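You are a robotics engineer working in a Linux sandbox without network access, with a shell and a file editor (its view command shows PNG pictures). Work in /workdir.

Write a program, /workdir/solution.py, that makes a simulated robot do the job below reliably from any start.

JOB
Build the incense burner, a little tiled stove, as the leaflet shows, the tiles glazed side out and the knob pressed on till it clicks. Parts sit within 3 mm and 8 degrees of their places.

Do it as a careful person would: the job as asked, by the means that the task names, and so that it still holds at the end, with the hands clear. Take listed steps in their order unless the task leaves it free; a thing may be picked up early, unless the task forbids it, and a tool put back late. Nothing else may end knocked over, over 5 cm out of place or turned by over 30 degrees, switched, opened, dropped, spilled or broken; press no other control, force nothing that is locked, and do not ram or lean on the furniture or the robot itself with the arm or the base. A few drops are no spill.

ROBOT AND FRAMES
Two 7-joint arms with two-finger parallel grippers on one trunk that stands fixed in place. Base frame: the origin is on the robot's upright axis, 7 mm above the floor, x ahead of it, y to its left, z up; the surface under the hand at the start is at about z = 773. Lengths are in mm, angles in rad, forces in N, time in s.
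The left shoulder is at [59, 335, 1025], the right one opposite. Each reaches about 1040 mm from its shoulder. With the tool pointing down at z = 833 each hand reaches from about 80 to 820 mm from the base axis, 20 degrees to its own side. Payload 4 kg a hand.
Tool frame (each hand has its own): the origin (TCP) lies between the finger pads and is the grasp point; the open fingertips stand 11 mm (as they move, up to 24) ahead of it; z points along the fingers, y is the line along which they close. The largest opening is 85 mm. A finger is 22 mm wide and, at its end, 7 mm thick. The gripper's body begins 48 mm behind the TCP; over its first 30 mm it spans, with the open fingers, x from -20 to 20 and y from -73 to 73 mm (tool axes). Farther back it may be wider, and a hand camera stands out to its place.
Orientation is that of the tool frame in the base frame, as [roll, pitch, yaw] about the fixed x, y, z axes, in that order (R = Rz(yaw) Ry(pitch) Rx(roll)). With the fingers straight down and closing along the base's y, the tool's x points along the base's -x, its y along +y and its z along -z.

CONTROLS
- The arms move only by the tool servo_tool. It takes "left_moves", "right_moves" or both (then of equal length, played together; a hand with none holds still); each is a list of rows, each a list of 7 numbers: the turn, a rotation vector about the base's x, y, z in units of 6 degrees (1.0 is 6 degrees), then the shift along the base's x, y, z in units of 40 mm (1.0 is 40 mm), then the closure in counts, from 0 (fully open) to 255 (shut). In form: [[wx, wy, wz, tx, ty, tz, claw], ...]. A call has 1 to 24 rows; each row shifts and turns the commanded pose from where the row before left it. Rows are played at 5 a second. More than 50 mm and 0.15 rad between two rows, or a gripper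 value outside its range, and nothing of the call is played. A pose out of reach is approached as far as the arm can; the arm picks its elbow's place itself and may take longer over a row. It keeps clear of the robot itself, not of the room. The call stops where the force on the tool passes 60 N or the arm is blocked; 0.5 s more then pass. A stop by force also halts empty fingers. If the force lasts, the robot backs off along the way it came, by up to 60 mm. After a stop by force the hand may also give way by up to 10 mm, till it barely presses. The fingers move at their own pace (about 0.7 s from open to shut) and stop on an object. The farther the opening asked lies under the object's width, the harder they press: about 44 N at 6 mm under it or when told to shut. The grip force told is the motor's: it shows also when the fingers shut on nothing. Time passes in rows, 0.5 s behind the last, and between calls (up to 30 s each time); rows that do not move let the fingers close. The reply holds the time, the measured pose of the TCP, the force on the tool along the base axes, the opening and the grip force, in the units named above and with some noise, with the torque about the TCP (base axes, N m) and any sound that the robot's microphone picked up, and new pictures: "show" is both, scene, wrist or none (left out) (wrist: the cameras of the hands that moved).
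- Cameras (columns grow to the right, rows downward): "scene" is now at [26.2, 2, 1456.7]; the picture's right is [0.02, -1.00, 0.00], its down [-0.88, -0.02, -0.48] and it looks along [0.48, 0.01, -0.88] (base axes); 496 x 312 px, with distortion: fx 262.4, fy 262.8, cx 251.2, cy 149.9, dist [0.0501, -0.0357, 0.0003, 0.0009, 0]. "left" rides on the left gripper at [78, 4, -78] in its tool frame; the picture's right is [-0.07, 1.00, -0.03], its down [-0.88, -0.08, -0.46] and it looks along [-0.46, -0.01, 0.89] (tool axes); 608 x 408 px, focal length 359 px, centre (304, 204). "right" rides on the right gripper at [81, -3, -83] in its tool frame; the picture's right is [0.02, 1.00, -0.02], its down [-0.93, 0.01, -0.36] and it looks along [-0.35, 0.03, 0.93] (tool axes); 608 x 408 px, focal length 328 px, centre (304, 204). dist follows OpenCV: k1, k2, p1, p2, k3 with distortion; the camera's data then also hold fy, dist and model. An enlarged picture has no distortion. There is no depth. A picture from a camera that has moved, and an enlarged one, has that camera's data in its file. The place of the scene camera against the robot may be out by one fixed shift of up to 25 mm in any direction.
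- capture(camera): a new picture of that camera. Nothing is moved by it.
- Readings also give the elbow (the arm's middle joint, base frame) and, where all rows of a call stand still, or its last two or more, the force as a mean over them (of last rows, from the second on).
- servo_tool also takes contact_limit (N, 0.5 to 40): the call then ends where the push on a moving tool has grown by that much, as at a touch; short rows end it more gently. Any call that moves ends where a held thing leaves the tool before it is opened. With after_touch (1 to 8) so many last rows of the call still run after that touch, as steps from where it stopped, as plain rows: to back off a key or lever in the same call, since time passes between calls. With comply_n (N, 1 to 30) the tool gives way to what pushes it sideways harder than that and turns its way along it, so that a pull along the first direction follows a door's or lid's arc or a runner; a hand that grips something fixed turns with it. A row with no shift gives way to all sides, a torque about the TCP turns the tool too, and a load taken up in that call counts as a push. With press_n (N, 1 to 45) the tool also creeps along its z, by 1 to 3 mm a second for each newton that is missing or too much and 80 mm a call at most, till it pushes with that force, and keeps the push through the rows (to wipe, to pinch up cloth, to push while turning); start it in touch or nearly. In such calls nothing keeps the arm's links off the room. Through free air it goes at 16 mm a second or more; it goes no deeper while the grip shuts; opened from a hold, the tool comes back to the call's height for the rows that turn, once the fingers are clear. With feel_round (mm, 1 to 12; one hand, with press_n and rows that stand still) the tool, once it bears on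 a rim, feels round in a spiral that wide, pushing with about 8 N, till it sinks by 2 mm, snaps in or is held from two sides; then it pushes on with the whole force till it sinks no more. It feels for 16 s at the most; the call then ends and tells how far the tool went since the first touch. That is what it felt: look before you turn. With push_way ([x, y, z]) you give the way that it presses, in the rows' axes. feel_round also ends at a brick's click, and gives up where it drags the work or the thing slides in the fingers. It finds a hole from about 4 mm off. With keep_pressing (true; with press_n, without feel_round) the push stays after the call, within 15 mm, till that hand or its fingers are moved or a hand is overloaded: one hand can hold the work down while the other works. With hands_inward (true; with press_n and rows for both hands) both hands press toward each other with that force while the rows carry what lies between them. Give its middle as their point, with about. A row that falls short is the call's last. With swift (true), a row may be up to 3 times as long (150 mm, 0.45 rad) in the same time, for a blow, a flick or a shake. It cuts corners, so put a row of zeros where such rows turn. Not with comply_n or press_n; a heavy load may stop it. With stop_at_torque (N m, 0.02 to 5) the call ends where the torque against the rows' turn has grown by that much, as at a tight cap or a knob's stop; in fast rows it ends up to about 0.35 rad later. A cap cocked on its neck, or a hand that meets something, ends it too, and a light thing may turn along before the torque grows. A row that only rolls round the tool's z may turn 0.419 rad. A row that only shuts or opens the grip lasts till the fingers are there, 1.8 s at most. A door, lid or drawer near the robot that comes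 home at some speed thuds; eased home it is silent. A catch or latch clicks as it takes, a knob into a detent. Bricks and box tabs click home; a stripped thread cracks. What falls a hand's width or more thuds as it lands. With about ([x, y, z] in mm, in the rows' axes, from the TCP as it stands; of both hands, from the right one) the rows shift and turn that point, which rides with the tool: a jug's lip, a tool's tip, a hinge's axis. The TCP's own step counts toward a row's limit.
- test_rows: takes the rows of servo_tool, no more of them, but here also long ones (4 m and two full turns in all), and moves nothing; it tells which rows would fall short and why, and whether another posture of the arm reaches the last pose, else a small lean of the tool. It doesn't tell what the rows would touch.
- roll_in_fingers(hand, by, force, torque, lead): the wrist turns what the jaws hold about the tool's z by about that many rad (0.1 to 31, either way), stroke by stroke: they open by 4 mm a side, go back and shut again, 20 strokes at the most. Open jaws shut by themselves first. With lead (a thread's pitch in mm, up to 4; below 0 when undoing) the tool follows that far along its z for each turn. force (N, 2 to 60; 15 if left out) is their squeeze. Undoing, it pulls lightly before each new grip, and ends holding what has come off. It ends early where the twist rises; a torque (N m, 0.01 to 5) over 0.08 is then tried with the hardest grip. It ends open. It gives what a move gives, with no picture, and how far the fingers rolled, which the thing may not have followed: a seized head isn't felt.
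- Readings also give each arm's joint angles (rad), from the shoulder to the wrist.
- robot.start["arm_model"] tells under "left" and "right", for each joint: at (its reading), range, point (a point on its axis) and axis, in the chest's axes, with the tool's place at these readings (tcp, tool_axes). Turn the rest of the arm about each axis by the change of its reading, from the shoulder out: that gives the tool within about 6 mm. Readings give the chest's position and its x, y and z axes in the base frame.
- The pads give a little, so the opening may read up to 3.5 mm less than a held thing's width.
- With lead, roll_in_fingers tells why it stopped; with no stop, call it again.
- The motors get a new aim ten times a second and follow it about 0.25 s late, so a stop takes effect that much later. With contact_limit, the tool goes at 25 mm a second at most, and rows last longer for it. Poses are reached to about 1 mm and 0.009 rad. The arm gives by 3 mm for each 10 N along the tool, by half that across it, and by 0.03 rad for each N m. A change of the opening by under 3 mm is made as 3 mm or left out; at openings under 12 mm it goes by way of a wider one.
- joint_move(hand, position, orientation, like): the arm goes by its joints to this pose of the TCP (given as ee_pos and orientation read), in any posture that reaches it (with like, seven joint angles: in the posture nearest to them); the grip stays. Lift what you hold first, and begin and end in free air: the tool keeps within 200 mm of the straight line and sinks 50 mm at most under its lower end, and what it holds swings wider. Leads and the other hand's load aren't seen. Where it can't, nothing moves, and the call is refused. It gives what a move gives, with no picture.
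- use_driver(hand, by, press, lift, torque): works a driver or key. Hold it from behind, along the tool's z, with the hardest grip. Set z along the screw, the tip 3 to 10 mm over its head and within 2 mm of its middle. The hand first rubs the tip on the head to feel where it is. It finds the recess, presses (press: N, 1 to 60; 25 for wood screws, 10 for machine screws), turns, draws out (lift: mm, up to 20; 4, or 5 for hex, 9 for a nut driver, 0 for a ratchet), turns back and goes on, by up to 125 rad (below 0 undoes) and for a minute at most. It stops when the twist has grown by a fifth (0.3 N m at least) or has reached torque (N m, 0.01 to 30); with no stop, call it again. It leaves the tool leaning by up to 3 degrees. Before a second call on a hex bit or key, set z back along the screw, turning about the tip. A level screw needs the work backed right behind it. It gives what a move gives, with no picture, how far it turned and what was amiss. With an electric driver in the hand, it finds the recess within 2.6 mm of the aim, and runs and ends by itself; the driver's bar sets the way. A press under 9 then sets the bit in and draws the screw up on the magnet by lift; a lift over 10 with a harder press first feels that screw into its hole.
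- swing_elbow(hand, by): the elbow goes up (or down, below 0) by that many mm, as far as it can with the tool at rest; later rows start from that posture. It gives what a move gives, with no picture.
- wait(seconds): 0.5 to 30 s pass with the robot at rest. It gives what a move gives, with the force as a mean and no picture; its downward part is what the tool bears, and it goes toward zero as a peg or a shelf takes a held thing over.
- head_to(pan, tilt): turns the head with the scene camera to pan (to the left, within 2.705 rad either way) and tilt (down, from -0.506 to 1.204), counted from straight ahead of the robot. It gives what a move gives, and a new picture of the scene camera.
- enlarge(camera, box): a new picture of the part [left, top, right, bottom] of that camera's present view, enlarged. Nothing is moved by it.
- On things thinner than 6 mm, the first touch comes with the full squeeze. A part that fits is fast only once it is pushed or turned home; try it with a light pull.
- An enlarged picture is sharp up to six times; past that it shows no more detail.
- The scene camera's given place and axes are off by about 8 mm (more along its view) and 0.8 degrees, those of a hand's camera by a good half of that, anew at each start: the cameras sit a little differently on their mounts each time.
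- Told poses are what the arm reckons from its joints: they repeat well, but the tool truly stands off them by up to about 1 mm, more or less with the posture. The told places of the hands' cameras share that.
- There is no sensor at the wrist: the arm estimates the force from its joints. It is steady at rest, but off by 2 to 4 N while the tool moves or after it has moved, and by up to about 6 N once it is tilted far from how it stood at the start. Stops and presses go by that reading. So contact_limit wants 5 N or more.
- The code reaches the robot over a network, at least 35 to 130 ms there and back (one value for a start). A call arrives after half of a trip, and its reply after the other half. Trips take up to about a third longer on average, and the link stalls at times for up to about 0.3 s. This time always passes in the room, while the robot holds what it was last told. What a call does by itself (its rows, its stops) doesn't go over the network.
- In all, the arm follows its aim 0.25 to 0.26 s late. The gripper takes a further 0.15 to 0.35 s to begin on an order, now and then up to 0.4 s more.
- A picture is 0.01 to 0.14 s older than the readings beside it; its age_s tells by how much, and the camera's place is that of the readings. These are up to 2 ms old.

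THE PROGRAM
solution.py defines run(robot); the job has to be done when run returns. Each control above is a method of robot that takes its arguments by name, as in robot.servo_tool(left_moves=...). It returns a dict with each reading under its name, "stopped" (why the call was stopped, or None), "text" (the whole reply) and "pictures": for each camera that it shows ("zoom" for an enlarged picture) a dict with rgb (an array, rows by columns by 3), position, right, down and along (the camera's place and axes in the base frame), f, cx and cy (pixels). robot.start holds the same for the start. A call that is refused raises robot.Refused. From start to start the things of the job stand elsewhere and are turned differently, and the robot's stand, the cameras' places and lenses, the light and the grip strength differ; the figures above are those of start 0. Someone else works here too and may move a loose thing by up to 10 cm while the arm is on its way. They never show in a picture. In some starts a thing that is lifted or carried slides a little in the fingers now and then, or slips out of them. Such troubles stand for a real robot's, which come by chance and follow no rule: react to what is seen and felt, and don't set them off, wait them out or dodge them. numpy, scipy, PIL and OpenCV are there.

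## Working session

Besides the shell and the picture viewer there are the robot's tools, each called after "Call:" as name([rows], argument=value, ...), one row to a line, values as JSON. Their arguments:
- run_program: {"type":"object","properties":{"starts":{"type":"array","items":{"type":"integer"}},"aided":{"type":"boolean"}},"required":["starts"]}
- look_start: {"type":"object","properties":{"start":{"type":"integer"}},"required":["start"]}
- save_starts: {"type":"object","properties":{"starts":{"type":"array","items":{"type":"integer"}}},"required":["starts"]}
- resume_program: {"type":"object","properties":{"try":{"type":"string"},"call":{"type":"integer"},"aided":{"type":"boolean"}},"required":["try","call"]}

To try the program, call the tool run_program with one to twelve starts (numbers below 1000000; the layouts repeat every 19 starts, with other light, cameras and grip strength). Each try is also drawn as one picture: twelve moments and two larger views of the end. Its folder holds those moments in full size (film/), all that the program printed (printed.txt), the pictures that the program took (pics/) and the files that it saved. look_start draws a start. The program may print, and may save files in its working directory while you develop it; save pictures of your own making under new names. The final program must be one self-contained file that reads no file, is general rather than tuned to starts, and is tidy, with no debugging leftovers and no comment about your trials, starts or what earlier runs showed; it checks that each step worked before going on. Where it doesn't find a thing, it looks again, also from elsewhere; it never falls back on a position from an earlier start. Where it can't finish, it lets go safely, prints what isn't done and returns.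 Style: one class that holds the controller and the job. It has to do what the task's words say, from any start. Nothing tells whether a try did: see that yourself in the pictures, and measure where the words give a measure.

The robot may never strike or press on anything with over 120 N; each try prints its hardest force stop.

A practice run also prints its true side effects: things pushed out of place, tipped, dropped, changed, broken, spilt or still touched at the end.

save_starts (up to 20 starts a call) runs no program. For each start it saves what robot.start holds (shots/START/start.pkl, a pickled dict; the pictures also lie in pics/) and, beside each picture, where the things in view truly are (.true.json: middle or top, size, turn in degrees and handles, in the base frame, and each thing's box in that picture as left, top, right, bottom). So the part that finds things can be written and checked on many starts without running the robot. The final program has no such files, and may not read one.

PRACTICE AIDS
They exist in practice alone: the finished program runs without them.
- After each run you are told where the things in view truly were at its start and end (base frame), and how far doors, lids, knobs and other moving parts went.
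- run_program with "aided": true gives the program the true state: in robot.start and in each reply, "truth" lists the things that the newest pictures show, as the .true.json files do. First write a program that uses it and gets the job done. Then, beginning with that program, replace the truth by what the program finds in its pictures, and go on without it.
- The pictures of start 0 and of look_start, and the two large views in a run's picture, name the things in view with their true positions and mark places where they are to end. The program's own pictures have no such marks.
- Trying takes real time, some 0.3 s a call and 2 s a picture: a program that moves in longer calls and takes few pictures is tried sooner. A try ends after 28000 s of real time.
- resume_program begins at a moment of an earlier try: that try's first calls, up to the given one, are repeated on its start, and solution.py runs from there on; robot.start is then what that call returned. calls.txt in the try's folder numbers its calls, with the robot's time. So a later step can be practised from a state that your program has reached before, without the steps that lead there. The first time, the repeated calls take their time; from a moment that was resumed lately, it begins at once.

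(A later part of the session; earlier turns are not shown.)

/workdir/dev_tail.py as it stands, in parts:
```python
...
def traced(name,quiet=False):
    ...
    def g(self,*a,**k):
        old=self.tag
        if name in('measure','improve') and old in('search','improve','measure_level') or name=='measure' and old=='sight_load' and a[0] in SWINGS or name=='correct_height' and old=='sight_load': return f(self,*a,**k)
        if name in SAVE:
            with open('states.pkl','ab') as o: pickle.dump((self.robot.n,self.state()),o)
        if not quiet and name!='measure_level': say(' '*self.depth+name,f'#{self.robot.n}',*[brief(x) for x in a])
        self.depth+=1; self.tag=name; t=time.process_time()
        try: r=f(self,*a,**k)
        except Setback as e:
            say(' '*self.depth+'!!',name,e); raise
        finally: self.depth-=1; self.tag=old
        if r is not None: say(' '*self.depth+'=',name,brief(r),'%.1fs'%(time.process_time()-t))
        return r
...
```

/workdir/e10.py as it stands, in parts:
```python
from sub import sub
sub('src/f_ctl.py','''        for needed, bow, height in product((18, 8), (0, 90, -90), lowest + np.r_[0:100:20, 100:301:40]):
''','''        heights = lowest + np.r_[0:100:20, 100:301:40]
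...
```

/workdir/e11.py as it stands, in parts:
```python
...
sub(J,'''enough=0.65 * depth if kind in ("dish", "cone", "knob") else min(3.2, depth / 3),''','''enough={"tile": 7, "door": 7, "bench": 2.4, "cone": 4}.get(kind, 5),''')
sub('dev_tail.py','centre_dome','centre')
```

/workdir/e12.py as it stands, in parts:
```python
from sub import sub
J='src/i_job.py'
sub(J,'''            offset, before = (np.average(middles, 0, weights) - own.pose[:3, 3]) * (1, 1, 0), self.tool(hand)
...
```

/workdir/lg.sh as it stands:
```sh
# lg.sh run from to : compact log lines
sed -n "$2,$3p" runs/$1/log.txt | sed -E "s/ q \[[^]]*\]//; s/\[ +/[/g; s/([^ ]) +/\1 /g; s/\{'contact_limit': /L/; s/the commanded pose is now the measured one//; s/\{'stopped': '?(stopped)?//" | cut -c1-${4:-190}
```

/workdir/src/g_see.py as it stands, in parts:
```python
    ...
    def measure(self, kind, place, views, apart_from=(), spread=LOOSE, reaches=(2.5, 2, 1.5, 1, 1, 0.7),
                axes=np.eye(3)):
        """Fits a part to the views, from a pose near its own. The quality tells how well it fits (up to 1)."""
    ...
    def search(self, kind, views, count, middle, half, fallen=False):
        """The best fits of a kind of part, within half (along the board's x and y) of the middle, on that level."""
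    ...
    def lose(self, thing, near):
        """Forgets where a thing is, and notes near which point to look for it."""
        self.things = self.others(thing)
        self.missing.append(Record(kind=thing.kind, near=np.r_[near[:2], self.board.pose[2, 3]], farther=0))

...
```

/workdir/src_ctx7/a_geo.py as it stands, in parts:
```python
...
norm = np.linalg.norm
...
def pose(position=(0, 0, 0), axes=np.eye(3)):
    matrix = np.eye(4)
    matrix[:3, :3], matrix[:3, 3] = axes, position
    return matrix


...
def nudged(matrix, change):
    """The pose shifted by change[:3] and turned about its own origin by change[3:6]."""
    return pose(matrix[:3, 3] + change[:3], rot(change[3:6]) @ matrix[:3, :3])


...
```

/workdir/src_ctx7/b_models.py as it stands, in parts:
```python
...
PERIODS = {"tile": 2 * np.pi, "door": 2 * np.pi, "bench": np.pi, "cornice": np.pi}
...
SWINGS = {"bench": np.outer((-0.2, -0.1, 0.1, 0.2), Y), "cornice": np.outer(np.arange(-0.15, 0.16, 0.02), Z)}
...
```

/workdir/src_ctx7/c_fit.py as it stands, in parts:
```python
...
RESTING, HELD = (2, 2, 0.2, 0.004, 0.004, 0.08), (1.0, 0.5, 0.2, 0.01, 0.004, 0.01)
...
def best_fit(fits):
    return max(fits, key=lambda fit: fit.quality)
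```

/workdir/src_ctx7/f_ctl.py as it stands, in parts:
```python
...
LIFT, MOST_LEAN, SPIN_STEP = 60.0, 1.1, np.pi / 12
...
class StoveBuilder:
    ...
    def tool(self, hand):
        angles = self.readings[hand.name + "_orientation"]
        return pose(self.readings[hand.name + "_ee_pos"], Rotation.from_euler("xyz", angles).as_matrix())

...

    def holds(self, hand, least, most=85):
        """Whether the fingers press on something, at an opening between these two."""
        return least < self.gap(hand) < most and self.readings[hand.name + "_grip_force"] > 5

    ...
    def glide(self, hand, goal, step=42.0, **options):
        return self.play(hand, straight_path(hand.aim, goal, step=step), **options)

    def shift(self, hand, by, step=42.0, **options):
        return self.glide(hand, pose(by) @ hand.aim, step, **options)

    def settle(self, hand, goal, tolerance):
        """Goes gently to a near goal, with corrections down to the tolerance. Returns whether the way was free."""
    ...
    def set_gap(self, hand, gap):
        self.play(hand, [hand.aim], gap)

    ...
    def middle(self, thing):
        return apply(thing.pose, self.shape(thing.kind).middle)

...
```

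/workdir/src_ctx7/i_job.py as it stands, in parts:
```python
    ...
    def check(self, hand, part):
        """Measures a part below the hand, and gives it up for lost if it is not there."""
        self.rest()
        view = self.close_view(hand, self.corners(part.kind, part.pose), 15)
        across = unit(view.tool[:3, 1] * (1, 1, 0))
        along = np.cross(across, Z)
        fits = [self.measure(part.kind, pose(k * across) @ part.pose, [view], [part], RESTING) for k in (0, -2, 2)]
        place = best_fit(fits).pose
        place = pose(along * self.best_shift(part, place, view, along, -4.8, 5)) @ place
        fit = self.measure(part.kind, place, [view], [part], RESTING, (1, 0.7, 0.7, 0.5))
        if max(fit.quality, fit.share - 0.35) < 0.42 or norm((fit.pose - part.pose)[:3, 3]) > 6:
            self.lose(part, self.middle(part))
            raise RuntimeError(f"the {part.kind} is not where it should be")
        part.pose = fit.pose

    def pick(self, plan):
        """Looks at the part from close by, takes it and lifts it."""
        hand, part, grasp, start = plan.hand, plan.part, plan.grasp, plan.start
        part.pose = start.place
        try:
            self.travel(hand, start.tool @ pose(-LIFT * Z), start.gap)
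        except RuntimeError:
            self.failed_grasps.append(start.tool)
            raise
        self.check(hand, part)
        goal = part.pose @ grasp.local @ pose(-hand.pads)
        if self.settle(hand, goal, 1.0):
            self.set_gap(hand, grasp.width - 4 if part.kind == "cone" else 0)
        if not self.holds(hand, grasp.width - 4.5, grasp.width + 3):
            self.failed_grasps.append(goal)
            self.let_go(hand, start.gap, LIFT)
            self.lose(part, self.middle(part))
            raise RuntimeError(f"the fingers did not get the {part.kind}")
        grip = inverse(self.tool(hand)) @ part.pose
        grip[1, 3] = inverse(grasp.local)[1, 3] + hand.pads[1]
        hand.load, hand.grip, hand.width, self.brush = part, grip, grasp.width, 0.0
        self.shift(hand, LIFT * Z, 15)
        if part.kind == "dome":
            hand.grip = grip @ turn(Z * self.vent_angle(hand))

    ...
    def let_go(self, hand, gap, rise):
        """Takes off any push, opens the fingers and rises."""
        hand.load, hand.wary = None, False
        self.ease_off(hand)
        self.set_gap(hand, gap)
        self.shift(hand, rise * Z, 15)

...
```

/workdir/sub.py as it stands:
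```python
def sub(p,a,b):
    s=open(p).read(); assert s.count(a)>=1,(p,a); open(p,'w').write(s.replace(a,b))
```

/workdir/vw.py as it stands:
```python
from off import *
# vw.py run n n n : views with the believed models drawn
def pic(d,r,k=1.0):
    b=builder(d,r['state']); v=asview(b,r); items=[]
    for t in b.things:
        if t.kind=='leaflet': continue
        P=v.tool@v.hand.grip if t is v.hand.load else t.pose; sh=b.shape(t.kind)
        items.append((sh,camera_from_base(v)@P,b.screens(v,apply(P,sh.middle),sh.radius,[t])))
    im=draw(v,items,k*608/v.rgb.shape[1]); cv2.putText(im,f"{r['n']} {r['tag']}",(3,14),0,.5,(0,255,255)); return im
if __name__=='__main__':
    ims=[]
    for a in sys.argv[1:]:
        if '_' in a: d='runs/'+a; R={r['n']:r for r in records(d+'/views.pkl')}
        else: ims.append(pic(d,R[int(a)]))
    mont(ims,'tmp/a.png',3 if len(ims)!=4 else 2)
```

View /workdir/runs/029_start134/film.png

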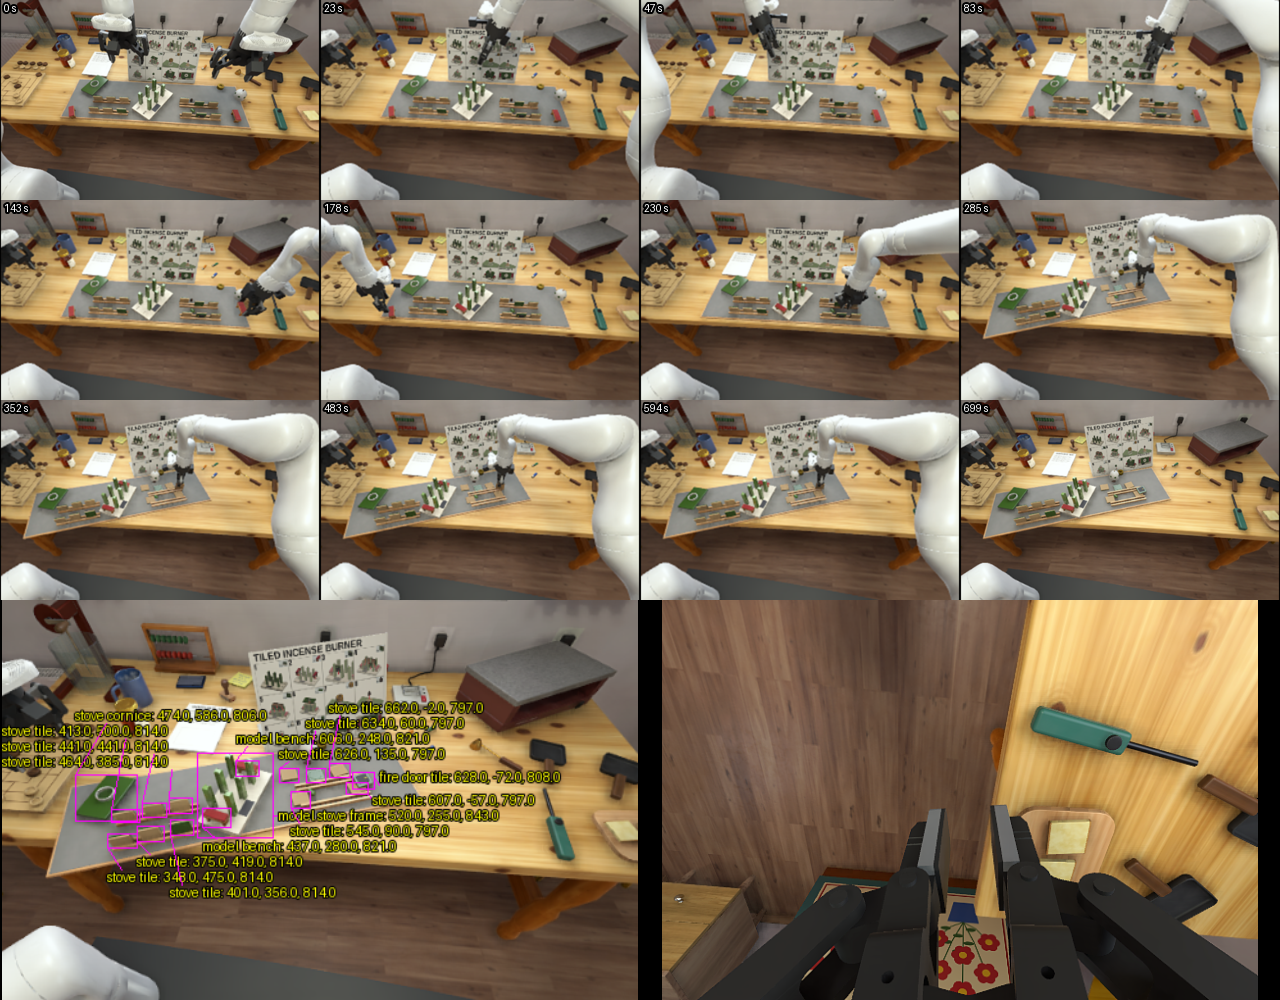

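```bash
cd /workdir; n=$(grep -n "view 31 pick" runs/029_start134/log.txt | head -1 | cut -d: -f1); sh lg.sh 029_start134 $n $((n+4)) 200; grep "= search \[<fit tile" runs/029_start134/log.txt | head -1 | sed -E 's/<fit/\n/g; s/v\[[^]]*\]//g; s/ +/ /g'; python vw.py 029_start134 30 31 29
python - <<'E'
import re,glob,numpy as np
R=[]
for f in sorted(glob.glob('/workdir/runs/02[16-9]_*/log.txt')):
    L=open(f).read().split('\n'); cur=None
    for i,l in enumerate(L):
        m=re.match(r' *pick #\d+ <plan \w+ <(\w+)',l)
        if m: cur=m.group(1); rows=[]
        elif re.match(r' *put #',l) and cur:
            if len(rows)>=3: R.append((cur,f.split('/')[3],*rows[-3:]))
            cur=None
        elif cur and re.match(r' *\. ',l):
            rows.append(np.array(eval(re.search(r'F (\[[^\]]*\])',l).group(1))))
import collections
for k in set(r[0] for r in R):
    A=np.array([[r[4][2],r[4][2]-r[2][2],np.linalg.norm(r[4]-r[3])] for r in R if r[0]==k])
    print(k,len(A),'Fz',np.sort(A[:,0])[[0,1,2,-1]].round(1),'dFz',np.sort(A[:,1])[[0,1,2,-1]].round(1),'|dF|',np.sort(A[:,2])[[-3,-2,-1]].round(1))
E
```

```text
   view 31 pick
  = measure <fit door q0.52 s0.67 c0.64 n180 v[-1.11 -0.02 0. 0. -0. -0.03] [472.03 -167.45 792.94] z[-0. -0. 1.] y-80.8> 0.0s
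  = measure <fit door q0.31 s0.44 c0.47 n223 v[0.83 0.28 0. -0. 0. 0.05] [475.91 -166.66 792.93] z[0. 0. 1.] y-75.9> 0.0s
  = measure <fit door q0.45 s0.58 c0.66 n203 v[0.36 0.11 0. 0. -0. -0.01] [471.54 -167.7 792.93] z[-0. -0. 1.] y-79.4> 0.0s
  = measure <fit door q0.50 s0.65 c0.64 n180 v[-0.1 0.35 0. 0. -0. -0. ] [472.02 -167.49 792.94] z[-0. -0. 1.] y-80.8> 0.0s
 = search [
 tile q0.76 s0.81 c0.93 n412 [438.76 214.24 794.22] z[ 0.01 -0. 1. ] y-85.2>, 
 tile q0.75 s0.85 c0.77 n623 [426.78 348. 794.27] z[0.03 0. 1. ] y94.8>, 
 tile q0.74 s0.80 c0.86 n685 [ 545.06 -228.83 792.93] z[0. 0. 1.] y94.9>, 
 tile q0.73 s0.85 c0.75 n485 [ 539.9 -161.84 792.93] z[ 0. -0. 1.] y-84.0>, 
 tile q0.72 s0.80 c0.83 n567 [496.43 353.86 792.93] z[-0. -0. 1.] y95.0>, 
 tile q0.71 s0.80 c0.81 n566 [ 464.58 -100.86 792.93] z[0. 0. 1.] y94.9>, 
 tile q0.71 s0.79 c0.81 n757 [ 476.25 -234.84 792.93] z[ 0. -0. 1.] y94.7>, 
 tile q0.70 s0.81 c0.77 n368 [507.56 220.12 792.93] z[-0. 0. 1.] y93.8>, 
 tile q0.68 s0.77 c0.78 n575 [432.74 281.24 792.93] z[ 0. -0. 1.] y95.1>, 
 tile q0.68 s0.71 c0.93 n609 [549.61 -88.05 792.93] z[-0. 0. 1.] y93.6>, 
 tile q0.64 s0.72 c0.81 n534 [501.86 287.16 792.93] z[-0. -0. 1.] y94.8>, 
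 tile q0.48 s0.54 c0.82 n575 [ 473.9 -167.55 793.28] z[-0.04 0.01 1. ] y-78.8>] 9.3s
dome 30 Fz [-3.6 -3.1 -2.7  1.4] dFz [-6.6 -4.9 -4.6  0.6] |dF| [5.  5.1 6. ]
door 32 Fz [-16.8  -3.9  -2.7   1.2] dFz [-18.5  -4.1  -3.2   0.7] |dF| [ 4.3  4.5 18.9]
bench 66 Fz [-2.6 -2.3 -2.1  1.8] dFz [-4.4 -4.3 -3.2  2.8] |dF| [4.4 5.1 5.1]
cornice 32 Fz [-5.5 -4.  -3.8  0.1] dFz [-6.  -4.9 -4.5 -0.1] |dF| [4.9 4.9 6.4]
dish 33 Fz [-3.5 -3.  -2.3  1.1] dFz [-4.3 -3.7 -3.6  1. ] |dF| [3.6 3.9 4.1]
cone 30 Fz [-2.2 -2.1 -2.1  2.6] dFz [-4.5 -2.6 -2.1  1.3] |dF| [3.1 3.7 4.5]
tile 347 Fz [-3.7 -3.5 -3.5  2.6] dFz [-5.4 -5.2 -4.9  2.6] |dF| [5.1 5.1 5.3]
knob 71 Fz [-4.6 -3.9 -3.1  5.3] dFz [-7.8 -7.4 -6.3  1.6] |dF| [7.4 7.6 8.5]
```

View /workdir/tmp/a.png

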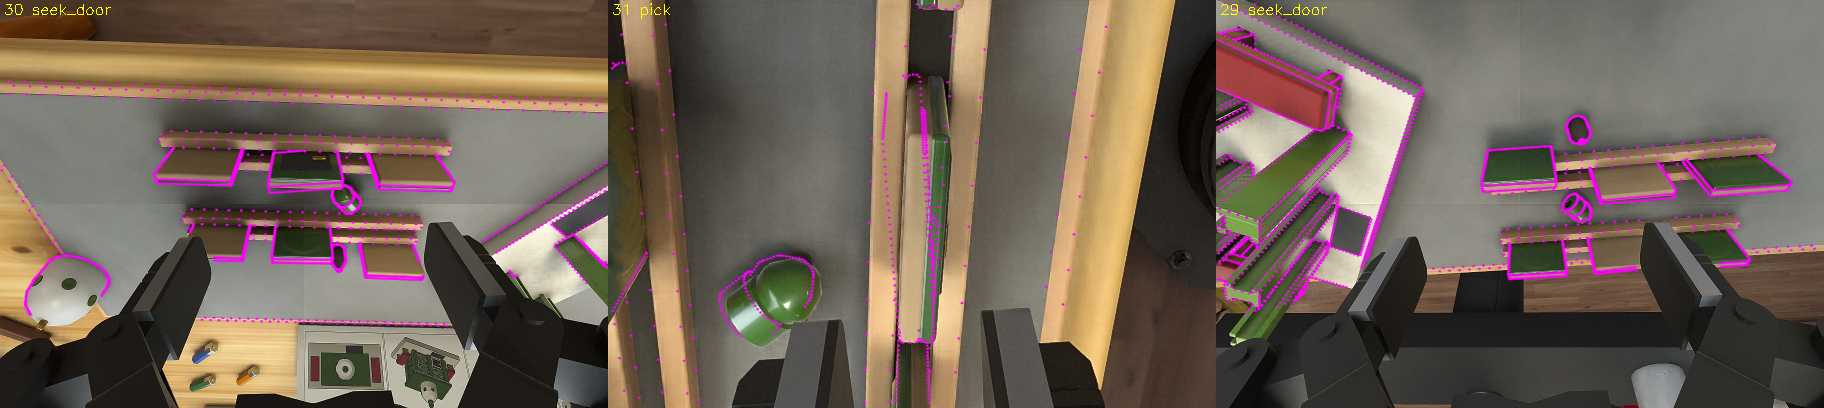

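```bash
cd /workdir && python - <<'E'
from sub import sub
p='src/i_job.py'
sub(p,'''        fits = [self.measure(part.kind, pose(k * across) @ part.pose, [view], [part], RESTING) for k in (0, -2, 2)]
        place = best_fit(fits).pose
''','''        place, yaws = part.pose, (0, -0.06, 0.06) if part.kind in PERIODS else (0,)
        for step in (2, 1):
            starts = (pose(k * across) @ nudged(place, np.r_[0, 0, 0, Z * yaw]) for k in (0, -step, step) for yaw in yaws)
            place = best_fit(self.measure(part.kind, start, [view], [part], RESTING) for start in starts).pose
''')
sub(p,'''        self.check(hand, part)
        goal = part.pose @ grasp.local @ pose(-hand.pads)
        if self.settle(hand, goal, 1.0):
            self.set_gap(hand, grasp.width - 4 if part.kind == "cone" else 0)
        if not self.holds(hand, grasp.width - 4.5, grasp.width + 3):
            self.failed_grasps.append(goal)
            self.let_go(hand, start.gap, LIFT)
            self.lose(part, self.middle(part))
            raise RuntimeError(f"the fingers did not get the {part.kind}")
''','''        self.check(hand, part)
        goal, unladen = part.pose @ grasp.local @ pose(-hand.pads), self.burden(hand)

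        def give_up(reason):
            self.failed_grasps.append(goal)
            self.let_go(hand, start.gap, LIFT)
            self.lose(part, self.middle(part))
            raise RuntimeError(reason)

        if self.settle(hand, goal, 1.0):
            self.set_gap(hand, grasp.width - 4 if part.kind == "cone" else 0)
        if not self.holds(hand, grasp.width - 4.5, grasp.width + 3):
            give_up(f"the fingers did not get the {part.kind}")
''')
sub(p,'''        self.shift(hand, LIFT * Z, 15)
        if part.kind == "dome":''','''        for rise in (10, LIFT - 10):
            self.shift(hand, rise * Z, 15)
            if self.burden(hand) - unladen > 8:
                self.glide(hand, goal, 5)
                give_up(f"the {part.kind} is stuck")
        if part.kind == "dome":''')
sub('src/f_ctl.py','''    def holds(self''','''    def burden(self, hand):
        """The downward force on the tool."""
        return -self.readings[hand.name + "_contact_force"][2]

    def holds(self''')
E
grep -n '.\{121,\}' src/*.py; grep -n "def nudged" -A4 src/a_geo.py; grep -n "def straight_path" -A22 src/e_arm.py
for s in 121 119 137; do grep -n "fit frame\|fit plinth\|^ put" runs/029_start$s/log.txt | python -c "
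import sys,re,numpy as np
last=None
for l in sys.stdin:
    if ' put #' in l: put=l.strip(); continue
    p=np.array(re.findall(r'\] \[([^\]]*)\] z',l)[0].split(),float)
    if last is not None and np.linalg.norm(p-last)>1.8: print(l.split(':')[0],put,(p-last).round(1),re.search(r'fit \w+ \S+ \S+',l).group(0))
    last=p
"; echo; done
```

```text
src/i_job.py:23:            starts = (pose(k * across) @ nudged(place, np.r_[0, 0, 0, Z * yaw]) for k in (0, -step, step) for yaw in yaws)
63:def nudged(matrix, change):
64-    """The pose shifted by change[:3] and turned about its own origin by change[3:6]."""
65-    return pose(matrix[:3, 3] + change[:3], rot(change[3:6]) @ matrix[:3, :3])
66-
67-
33:def straight_path(start, end, extra_spin=0.0, step=42.0):
34-    """Poses from start (left out) to end, one for each row, slower at both ends."""
35-    (lean, spin), (end_lean, end_spin) = lean_and_spin(start), lean_and_spin(end)
36-    swing, shift = wrap(end_spin - spin) + extra_spin, end[:3, 3] - start[:3, 3]
37-    rows = max(norm(shift) / step, (abs(swing) + norm(end_lean - lean)) / 0.14)
38-    lengths = np.r_[0.5, np.ones(int(np.ceil(rows)) - 1), 0.5] if rows > 0.5 else np.ones(1)
39-    return [pose(start[:3, 3] + s * shift, rot(lean + s * (end_lean - lean)) @ tool_axes(spin + s * swing))
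40-            for s in np.cumsum(lengths) / lengths.sum()]


759 725: put #517 <left> <knob knob> [-2.2 -0.2  0. ] fit plinth q0.23 s0.52
771 725: put #517 <left> <knob knob> [ 2.  -0.1  0. ] fit plinth q0.45 s0.94
```

```bash
cd /workdir; python - <<'E'
from sub import sub
p='src/i_job.py'
sub(p,'''            starts = (pose(k * across) @ nudged(place, np.r_[0, 0, 0, Z * yaw]) for k in (0, -step, step) for yaw in yaws)
''','''            starts = [nudged(place, np.r_[k * across, yaw * Z]) for k in (0, -step, step) for yaw in yaws]
''')
sub('dev_tail.py',"""or name=='measure' and old=='sight_load' and a[0] in SWINGS""","""or name=='measure' and (old=='sight_load' and a[0] in SWINGS or len(a)==5 and a[4] is RESTING)""")
E
grep -n '.\{121,\}' src/*.py; sed -n 15,68p src/i_job.py
grep "fit frame\|fit plinth\|^ put" runs/029_start121/log.txt | python -c "
import sys,re,numpy as np
last=None;new=False
for l in sys.stdin:
    if ' put #' in l: put=l.strip().split('<',1)[1]; new=True; continue
    p=np.array(re.findall(r'\] \[([^\]]*)\] z',l)[0].split(),float)
    if new: print(put,p[:2].round(1)); new=False
"
```

```text
    def check(self, hand, part):
        """Measures a part below the hand, and gives it up for lost if it is not there."""
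        self.rest()
        view = self.close_view(hand, self.corners(part.kind, part.pose), 15)
        across = unit(view.tool[:3, 1] * (1, 1, 0))
        along = np.cross(across, Z)
        place, yaws = part.pose, (0, -0.06, 0.06) if part.kind in PERIODS else (0,)
        for step in (2, 1):
            starts = [nudged(place, np.r_[k * across, yaw * Z]) for k in (0, -step, step) for yaw in yaws]
            place = best_fit(self.measure(part.kind, start, [view], [part], RESTING) for start in starts).pose
        place = pose(along * self.best_shift(part, place, view, along, -4.8, 5)) @ place
        fit = self.measure(part.kind, place, [view], [part], RESTING, (1, 0.7, 0.7, 0.5))
        if max(fit.quality, fit.share - 0.35) < 0.42 or norm((fit.pose - part.pose)[:3, 3]) > 6:
            self.lose(part, self.middle(part))
            raise RuntimeError(f"the {part.kind} is not where it should be")
        part.pose = fit.pose

    def pick(self, plan):
        """Looks at the part from close by, takes it and lifts it."""
        hand, part, grasp, start = plan.hand, plan.part, plan.grasp, plan.start
        part.pose = start.place
        try:
            self.travel(hand, start.tool @ pose(-LIFT * Z), start.gap)
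        except RuntimeError:
            self.failed_grasps.append(start.tool)
            raise
        self.check(hand, part)
        goal, unladen = part.pose @ grasp.local @ pose(-hand.pads), self.burden(hand)

        def give_up(reason):
            self.failed_grasps.append(goal)
            self.let_go(hand, start.gap, LIFT)
            self.lose(part, self.middle(part))
            raise RuntimeError(reason)

        if self.settle(hand, goal, 1.0):
            self.set_gap(hand, grasp.width - 4 if part.kind == "cone" else 0)
        if not self.holds(hand, grasp.width - 4.5, grasp.width + 3):
            give_up(f"the fingers did not get the {part.kind}")
        grip = inverse(self.tool(hand)) @ part.pose
        grip[1, 3] = inverse(grasp.local)[1, 3] + hand.pads[1]
        hand.load, hand.grip, hand.width, self.brush = part, grip, grasp.width, 0.0
        for rise in (10, LIFT - 10):
            self.shift(hand, rise * Z, 15)
            if self.burden(hand) - unladen > 8:
                self.glide(hand, goal, 5)
                give_up(f"the {part.kind} is stuck")
        if part.kind == "dome":
            hand.grip = grip @ turn(Z * self.vent_angle(hand))

    def vent_angle(self, hand):
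        """How far the held dome is spun from the way the leaflet shows it, with one of its vents at the front."""
        self.rest()
        place = self.tool(hand) @ hand.grip
left> <left bench bench> [532.  140.7]
left> <right bench bench> [532.  141.2]
left> <lower front left door door> [532.7 141.8]
left> <lower front right tile tile> [534.  141.6]
right> <lower right tile tile> [534.1 141.5]
left> <lower back right tile tile> [535.4 142.4]
left> <lower back left tile tile> [535.4 142. ]
left> <lower left tile tile> [536.9 141.1]
left> <upper front left tile tile> [538.  141.4]
left> <upper front right tile tile> [538.6 141.1]
right> <upper right tile tile> [537.6 141.6]
left> <upper back right tile tile> [538.5 141.6]
left> <upper back left tile tile> [538.8 141.3]
left> <upper left tile tile> [539.7 140.1]
left> <cornice cornice> [540.8 140.1]
right> <dish dish> [540.4 140.3]
left> <cone cone> [541.7 140.3]
right> <dome dome> [540.5 139.8]
left> <knob knob> [542.2 140.6]
```

```bash
cd /workdir && ls && cat mk.sh && wc -l src/*.py && cat exp.py | head -3 && grep -n '.\{121,\}' src/*.py; cat src/f_ctl.py
```

```text
__pycache__
base0.py
base1.py
dev_tail.py
devlib.py
e1.py
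e10.py
e11.py
e12.py
e2.py
e3.py
e4.py
e5.py
e6.py
e7.py
e8.py
e9.py
exp.py
exp_drop.py
fin.py
fit1.py
fit2.py
fit3.py
fit4.py
fit5.py
lg.sh
log.txt
mk.sh
mont.py
off.py
offs.sh
pics
runs
shots
solution.py
src
src_ctx4
src_ctx4b
src_ctx5
src_ctx6
src_ctx6b
src_ctx7
st.py
start0
sub.py
t1.py
t10.py
t11.py
t12.py
t13.py
t14.py
t15.py
t16.py
t17.py
t18.py
t19.py
t2.py
t20.py
t21.py
t22.py
t23.py
t24.py
t25.py
t26.py
t27.py
t28.py
t29.py
t3.py
t30.py
t31.py
t32.py
t33.py
t34.py
t4.py
t40.py
t41.py
t42.py
t43.py
t44.py
t45.py
t46.py
t47.py
t48.py
t49.py
t5.py
t50.py
t51.py
t52.py
t53.py
t54.py
t55.py
t56.py
t57.py
t58.py
t59.py
t6.py
t60.py
t61.py
t62.py
t63.py
t64.py
t65.py
t66.py
t7.py
t70.py
t71.py
t72.py
t8.py
t9.py
tmp
tri.py
vw.py
cat src/*.py dev_tail.py exp.py > solution.py; python -m py_compile solution.py
   170 src/a_geo.py
   198 src/b_models.py
   126 src/c_fit.py
   212 src/d_find.py
    40 src/e_arm.py
   287 src/f_ctl.py
   345 src/g_see.py
   166 src/h_plan.py
   336 src/i_job.py
  1880 total


# ---------------------------------------------------------------- the robot at work

# The first look is aimed here, at the table in front of the robot.
AHEAD = np.array([460.0, 60.0, 785.0])
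# How high a part is lifted, how far the tool may lean, and the steps in which it is tried around a round part.
LIFT, MOST_LEAN, SPIN_STEP = 60.0, 1.1, np.pi / 12
# The room that the hand needs at some distances on its way to a part.
APPROACH = (LIFT / 4, 0.5), (LIFT / 2, 4), (LIFT, 4)
# The sideways offsets at which a part is offered to its seat, one after the other.
FEELING = [(0, 0), (0, 0), (0.9, 0), (-0.9, 0), (0, 1), (0, -1), (1.8, 0), (-1.8, 0), (0, 0)]
SIDES = (X, -X, Y, -Y, Z, -Z)


class StoveBuilder:
    """The controller of both arms, and the job.

    A step that does not work raises RuntimeError; the job then looks again and has another go.
    Of a hand, aim is the commanded pose; mount and grip are the poses of its camera and its load in the tool frame.
    """

    def __init__(self, robot):
        self.robot = robot
        self.readings = robot.start
        self.hands = []
        for name, side in (("left", 1), ("right", -1)):
            picture = robot.start["pictures"][name]
            shoulder = np.add(robot.start["chest position"], robot.start["arm_model"][name]["point"][1])
            hand = Record(name=name, side=side, shoulder=shoulder, parked=False, wary=False,
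                          claw=0, load=None, grip=None, width=0.0, pads=np.zeros(3),
                          grey=None, focal=picture["f"], size=np.array(picture["rgb"].shape[1::-1]))
            hand.aim = self.tool(hand)
            hand.told_mount = hand.mount = inverse(hand.aim) @ self.camera_pose(picture)
            self.hands.append(hand)
        self.scale = 1.0
        self.shapes = {}
        self.things, self.missing, self.seats, self.failed_grasps = [], [], [], []
        self.frame = self.board = None
        self.stove_in_doubt = self.clicked = False
        self.brush = 0.0  # how far the fingers may brush other things aside to get at a part

    # ------------------------------------------------------------ readings and rows

    def tool(self, hand):
        angles = self.readings[hand.name + "_orientation"]
        return pose(self.readings[hand.name + "_ee_pos"], Rotation.from_euler("xyz", angles).as_matrix())

    def gap(self, hand):
        return self.readings[hand.name + "_finger_gap"]

    def joints(self, hand):
        return np.array(self.readings[hand.name + "_joint angles"])

    def burden(self, hand):
        """The downward force on the tool."""
        return -self.readings[hand.name + "_contact_force"][2]

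    def holds(self, hand, least, most=85):
        """Whether the fingers press on something, at an opening between these two."""
        return least < self.gap(hand) < most and self.readings[hand.name + "_grip_force"] > 5

    def mind_load(self, hand):
        """Notes it if the load has left the fingers."""
        if hand.load and not self.holds(hand, hand.width / 2):
            part, hand.load = hand.load, None
            self.lose(part, self.tool(hand)[:3, 3])
            raise RuntimeError(f"the {part.kind} slipped from the {hand.name} hand")

    def play(self, hand, path, gap=None, **options):
        """Sends a path as rows. Returns why it was stopped, or None."""
        if gap is not None:
            hand.claw = int(np.clip(round(255 * (1 - gap / 85)), 0, 255))
        hand.parked = False
        for first in range(0, len(path), 24):
            poses = [hand.aim] + path[first:first + 24]
            rows = [np.r_[rotvec(b @ inverse(a)) / np.radians(6), (b - a)[:3, 3] / 40].tolist() + [hand.claw]
                    for a, b in zip(poses, poses[1:])]
            self.readings = self.robot.servo_tool(**{hand.name + "_moves": rows}, **options)
            self.clicked |= any(sound in str(self.readings.get("heard")) for sound in ("snap", "click"))
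            tool, hand.aim = self.tool(hand), poses[-1]
            if self.readings["stopped"] or "press_n" in options:
                way = tool[:3, 2] if "press_n" in options else unit((poses[-1] - poses[0])[:3, 3])
                hand.aim = pose(way * (way @ (tool - hand.aim)[:3, 3])) @ hand.aim
            astray = norm((tool - hand.aim)[:3, 3]) > 6 or norm(rotvec(tool @ inverse(hand.aim))) > 0.05
            if astray:
                hand.aim = tool
            self.mind_load(hand)
            if self.readings["stopped"] or astray:
                return self.readings["stopped"] or "the arm fell short"
        return None

    def glide(self, hand, goal, step=42.0, **options):
        return self.play(hand, straight_path(hand.aim, goal, step=step), **options)

    def shift(self, hand, by, step=42.0, **options):
        return self.glide(hand, pose(by) @ hand.aim, step, **options)

    def settle(self, hand, goal, tolerance):
        """Goes gently to a near goal, with corrections down to the tolerance. Returns whether the way was free."""
        for share in (0.7, 0.6, 0.5):
            tool = self.tool(hand)
            hand.aim = nudged(hand.aim, share * np.r_[(tool - hand.aim)[:3, 3], rotvec(tool @ inverse(hand.aim))])
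            touched = self.glide(hand, goal, 10, contact_limit=8)
            error = (self.tool(hand) - goal)[:3, 3]
            if touched or norm(error) > 2.4 or norm(error * (1, 1, 0.6)) < tolerance:
                break
        return norm(error) <= 2.4

    def set_gap(self, hand, gap):
        self.play(hand, [hand.aim], gap)

    def rest(self, seconds=0.5):
        self.readings = self.robot.wait(seconds=seconds)

    # ------------------------------------------------------------ keeping clear of things

    def shape(self, kind):
        if kind not in self.shapes:
            spacing = {"board": 10, "leaflet": 60, "frame": 3, "cornice": 2.5, "cone": 1, "knob": 1}.get(kind, 1.5)
            self.shapes[kind] = make_shape(SOLIDS[kind], 1 if kind == "leaflet" else self.scale, spacing, 1.5 * spacing)
        return self.shapes[kind]

    def add_thing(self, kind, place):
        thing = Record(kind=kind, pose=place, built=kind == "frame", plate=np.zeros(2))
        self.things.append(thing)
        return thing

    def loose(self, *kinds):
        return [thing for thing in self.things if thing.kind in kinds and not thing.built]

    def middle(self, thing):
        return apply(thing.pose, self.shape(thing.kind).middle)

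    def beyond(self, points, inset=0.0):
        """How far points lie outside the board's outline, or outside one that is inset from it."""
        outside = abs(apply(inverse(self.board.pose), points)[..., :2]) - self.scale * BOARD_HALF + inset
        return norm(outside.clip(0), axis=-1)

    def others(self, *apart_from):
        return [thing for thing in self.things if not any(thing is other for other in apart_from)]

    def distances(self, points, apart_from=(), enough=30.0):
        """How far the points stay from the table and from each thing near them, up to enough."""
        found = [points[:, 2].min() - self.board.pose[2, 3] + BOARD_THICKNESS if self.board else enough]
        low, high = points.min(0), points.max(0)
        for thing in self.others(*apart_from):
            shape, middle = self.shape(thing.kind), self.middle(thing)
            if norm(middle - middle.clip(low, high)) < shape.radius + enough:
                local = apply(inverse(thing.pose), points)
                near = ((local > shape.low - enough) & (local < shape.high + enough)).all(1)
                if near.any():
                    found.append(depths(shape, local[near]).min())
        return np.minimum(found, enough)

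    def clearance(self, points, apart_from=()):
        return self.distances(points, apart_from).min()

    def outline(self, hand):
        """Points all over the hand and its load, in the tool frame."""
        points = hand_model(round(self.gap(hand))).points
        if hand.load:
            shape = self.shape(hand.load.kind)
            points = np.vstack([points, apply(hand.grip, np.vstack([shape.corners[::3], shape.skin[::6]]))])
        return points

    def reachable(self, hand, tool, margin=0.0):
        room, last_joint = posture(hand.shoulder, tool)
        return room > margin and abs(last_joint) < 2.95

    def can_follow(self, hand, path):
        """Whether the arm stays within its limits all along a path; a wrist that is bent backward is not foreseen."""
        room, last_joint = np.array([posture(hand.shoulder, tool) for tool in [hand.aim] + path]).T
        last_joint = np.unwrap(np.r_[-hand.side * self.joints(hand)[6], last_joint])[1:]
        may_turn = self.joints(hand)[5] < 0 or abs(last_joint).max() < max(3.1, abs(last_joint[0]) + 0.1)
        return may_turn and room.min() > min(room[0], 0) - 4

    def route(self, hand, goal, gap=None):
        """The lowest clear path that goes up, across and down to the goal."""
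        start, points = hand.aim, self.outline(hand)
        if gap is not None:
            points = np.vstack([points, hand_model(round(gap)).fingers.edge])

        def room(tool):
            return self.clearance(apply(tool, points), [hand.load])

        def clear(poses, needed):
            return all(room(b) > needed and room((a + b) / 2) > needed for a, b in zip(poses, poses[1:]))

        at_start, at_goal, lowest = room(start) - 2, max(room(goal) - 2, 1), min(start[2, 3], goal[2, 3])
        heights = lowest + np.r_[0:100:20, 100:301:40]
        for (across_room, shaft_room), bow, height in product(((18, 18), (8, 8), (18, 3)), (0, 90, -90), heights):
            corners = [pose(Z * max(height - tool[2, 3], 0)) @ tool for tool in (start, goal)]
            for extra_spin in (0, -2 * np.pi, 2 * np.pi):
                across = straight_path(*corners, extra_spin, step=42 if bow == 0 else 25)
                if bow and len(across) < 12:
                    continue
                across = [pose(X * bow * np.sin(np.pi * (k + 1) / len(across))) @ tool for k, tool in enumerate(across)]
                up = straight_path(start, corners[0]) if height > start[2, 3] else []
                down = straight_path(corners[1], goal) if height > goal[2, 3] else []
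                if (self.can_follow(hand, up + across + down) and clear(corners[:1] + across, across_room)
                        and clear([start] + up, min(shaft_room, at_start))
                        and clear(corners[1:] + down, min(shaft_room, at_goal))):
                    return up + across + down
        raise RuntimeError(f"no clear way for the {hand.name} hand")

    def travel(self, hand, goal, gap=None):
        """Takes the hand through free air to the goal, with the other hand out of its way."""
        for other in self.hands:
            if other is not hand and not other.parked:
                self.park(other)
        if self.wound_up(hand, 2.4 if hand.load else 1.5):
            self.park(hand)
        self.follow(hand, goal, gap)

    def follow(self, hand, goal, gap=None):
        """Goes along a route. A hand that has been held up feels its way from then on, until it next lets go."""
        for _ in range(2):
            options = {"contact_limit": 15} if hand.wary else {}
            if not (stopped := self.play(hand, self.route(hand, goal, gap), gap, **options)):
                return
            hand.wary = True
        raise RuntimeError(f"the {hand.name} hand did not arrive: {stopped}")

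    def wound_up(self, hand, limit):
        return max(abs(self.joints(hand)[[2, 4]])) > limit or self.joints(hand)[5] < 0

    def park(self, hand):
        """Takes the hand out to its own side, and there unwinds the arm if it needs it and there is a way."""
        place = pose(hand.shoulder + (330, 200 * hand.side, 30), tool_axes(1.3 * hand.side))
        self.follow(hand, place)
        if self.wound_up(hand, 1.2):
            position, angles = place[:3, 3].tolist(), Rotation.from_matrix(place[:3, :3]).as_euler("xyz").tolist()
            with suppress(self.robot.Refused):
                self.readings = self.robot.joint_move(hand=hand.name, position=position, orientation=angles,
                                                      like=[-0.55 * hand.side, 0.2, 0, 1.6, 0, 1.3, 2.4])
            hand.aim = self.tool(hand)
        hand.parked = True

    # ------------------------------------------------------------ taking pictures

    @staticmethod
    def camera_pose(picture):
        axes = np.c_[picture["right"], picture["down"], picture["along"]]
        return pose(picture["position"], Rotation.from_matrix(axes).as_matrix())

    def enlarged(self, hand, low, high):
        window = np.r_[low, high].round().astype(int).tolist()
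        return self.robot.enlarge(camera=hand.name, box=window)["pictures"]["zoom"]

    def as_view(self, hand, picture, rgb):
        return Record(hand=hand, rgb=rgb, focal=picture["f"], centre=np.array([picture["cx"], picture["cy"]]) - 0.5,
                      tool=self.camera_pose(picture) @ inverse(hand.told_mount), gap=self.gap(hand), colours=None,
                      tone=toned(rgb, rgb.shape != picture["rgb"].shape))

    def wide_view(self, hand, fine=False):
        """All that the hand's camera sees; a fine view is pieced together from four enlargements."""
        count = 2 if fine else 1
        part = hand.size / count
        pieces = [[self.enlarged(hand, part * (i, j), part * (i + 1, j + 1)) for i in range(count)]
                  for j in range(count)]
        return self.as_view(hand, pieces[0][0], np.vstack([np.hstack([p["rgb"] for p in row]) for row in pieces]))

    def close_view(self, hand, points, margin=10.0):
        """An enlargement that shows these points, and margin mm around them."""
        seen = apply(inverse(self.tool(hand) @ hand.mount), points)
        where = pixels(Record(focal=hand.focal, centre=hand.size / 2), seen)
        extent = np.ptp(where, axis=0) + 2 * margin * hand.focal / max(seen[:, 2].mean(), 50)
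        half = hand.size / 2 * np.clip((extent / hand.size).max(), 0.2, 1)
        middle = np.clip((where.min(0) + where.max(0)) / 2, half, hand.size - half)
        picture = self.enlarged(hand, middle - half, middle + half)
        return self.as_view(hand, picture, picture["rgb"])

    def face(self, hand, target, distance, spin, pitch=0.0, roll=0.0):
        """Points the hand's camera at the target, as nearly with this attitude as the arm can."""
        sight = unit(hand.mount[:3, :3] @ (0, -0.12, 1))
        points = self.outline(hand)
        tips = 0, -0.15, 0.15, -0.3, 0.3, -0.5, 0.5
        changes = product((0, -0.4, 0.4, -0.9, 0.9), tips, tips, (0, -0.15, 0.2, 0.5))
        for a, b, c, farther in sorted(changes, key=lambda change: norm(np.multiply(change, (0.5, 1, 1, 1.5)))):
            axes = tool_axes(spin + a, pitch + b, roll + c)
            tool = pose(target - axes @ (hand.mount[:3, 3] + sight * distance * (1 + farther)), axes)
            if self.reachable(hand, tool, 20) and self.clearance(apply(tool, points), [hand.load]) > 25:
                self.travel(hand, tool, None if hand.load else 85)
                self.rest()
                return
        raise RuntimeError(f"the {hand.name} hand finds no place to look from")
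```

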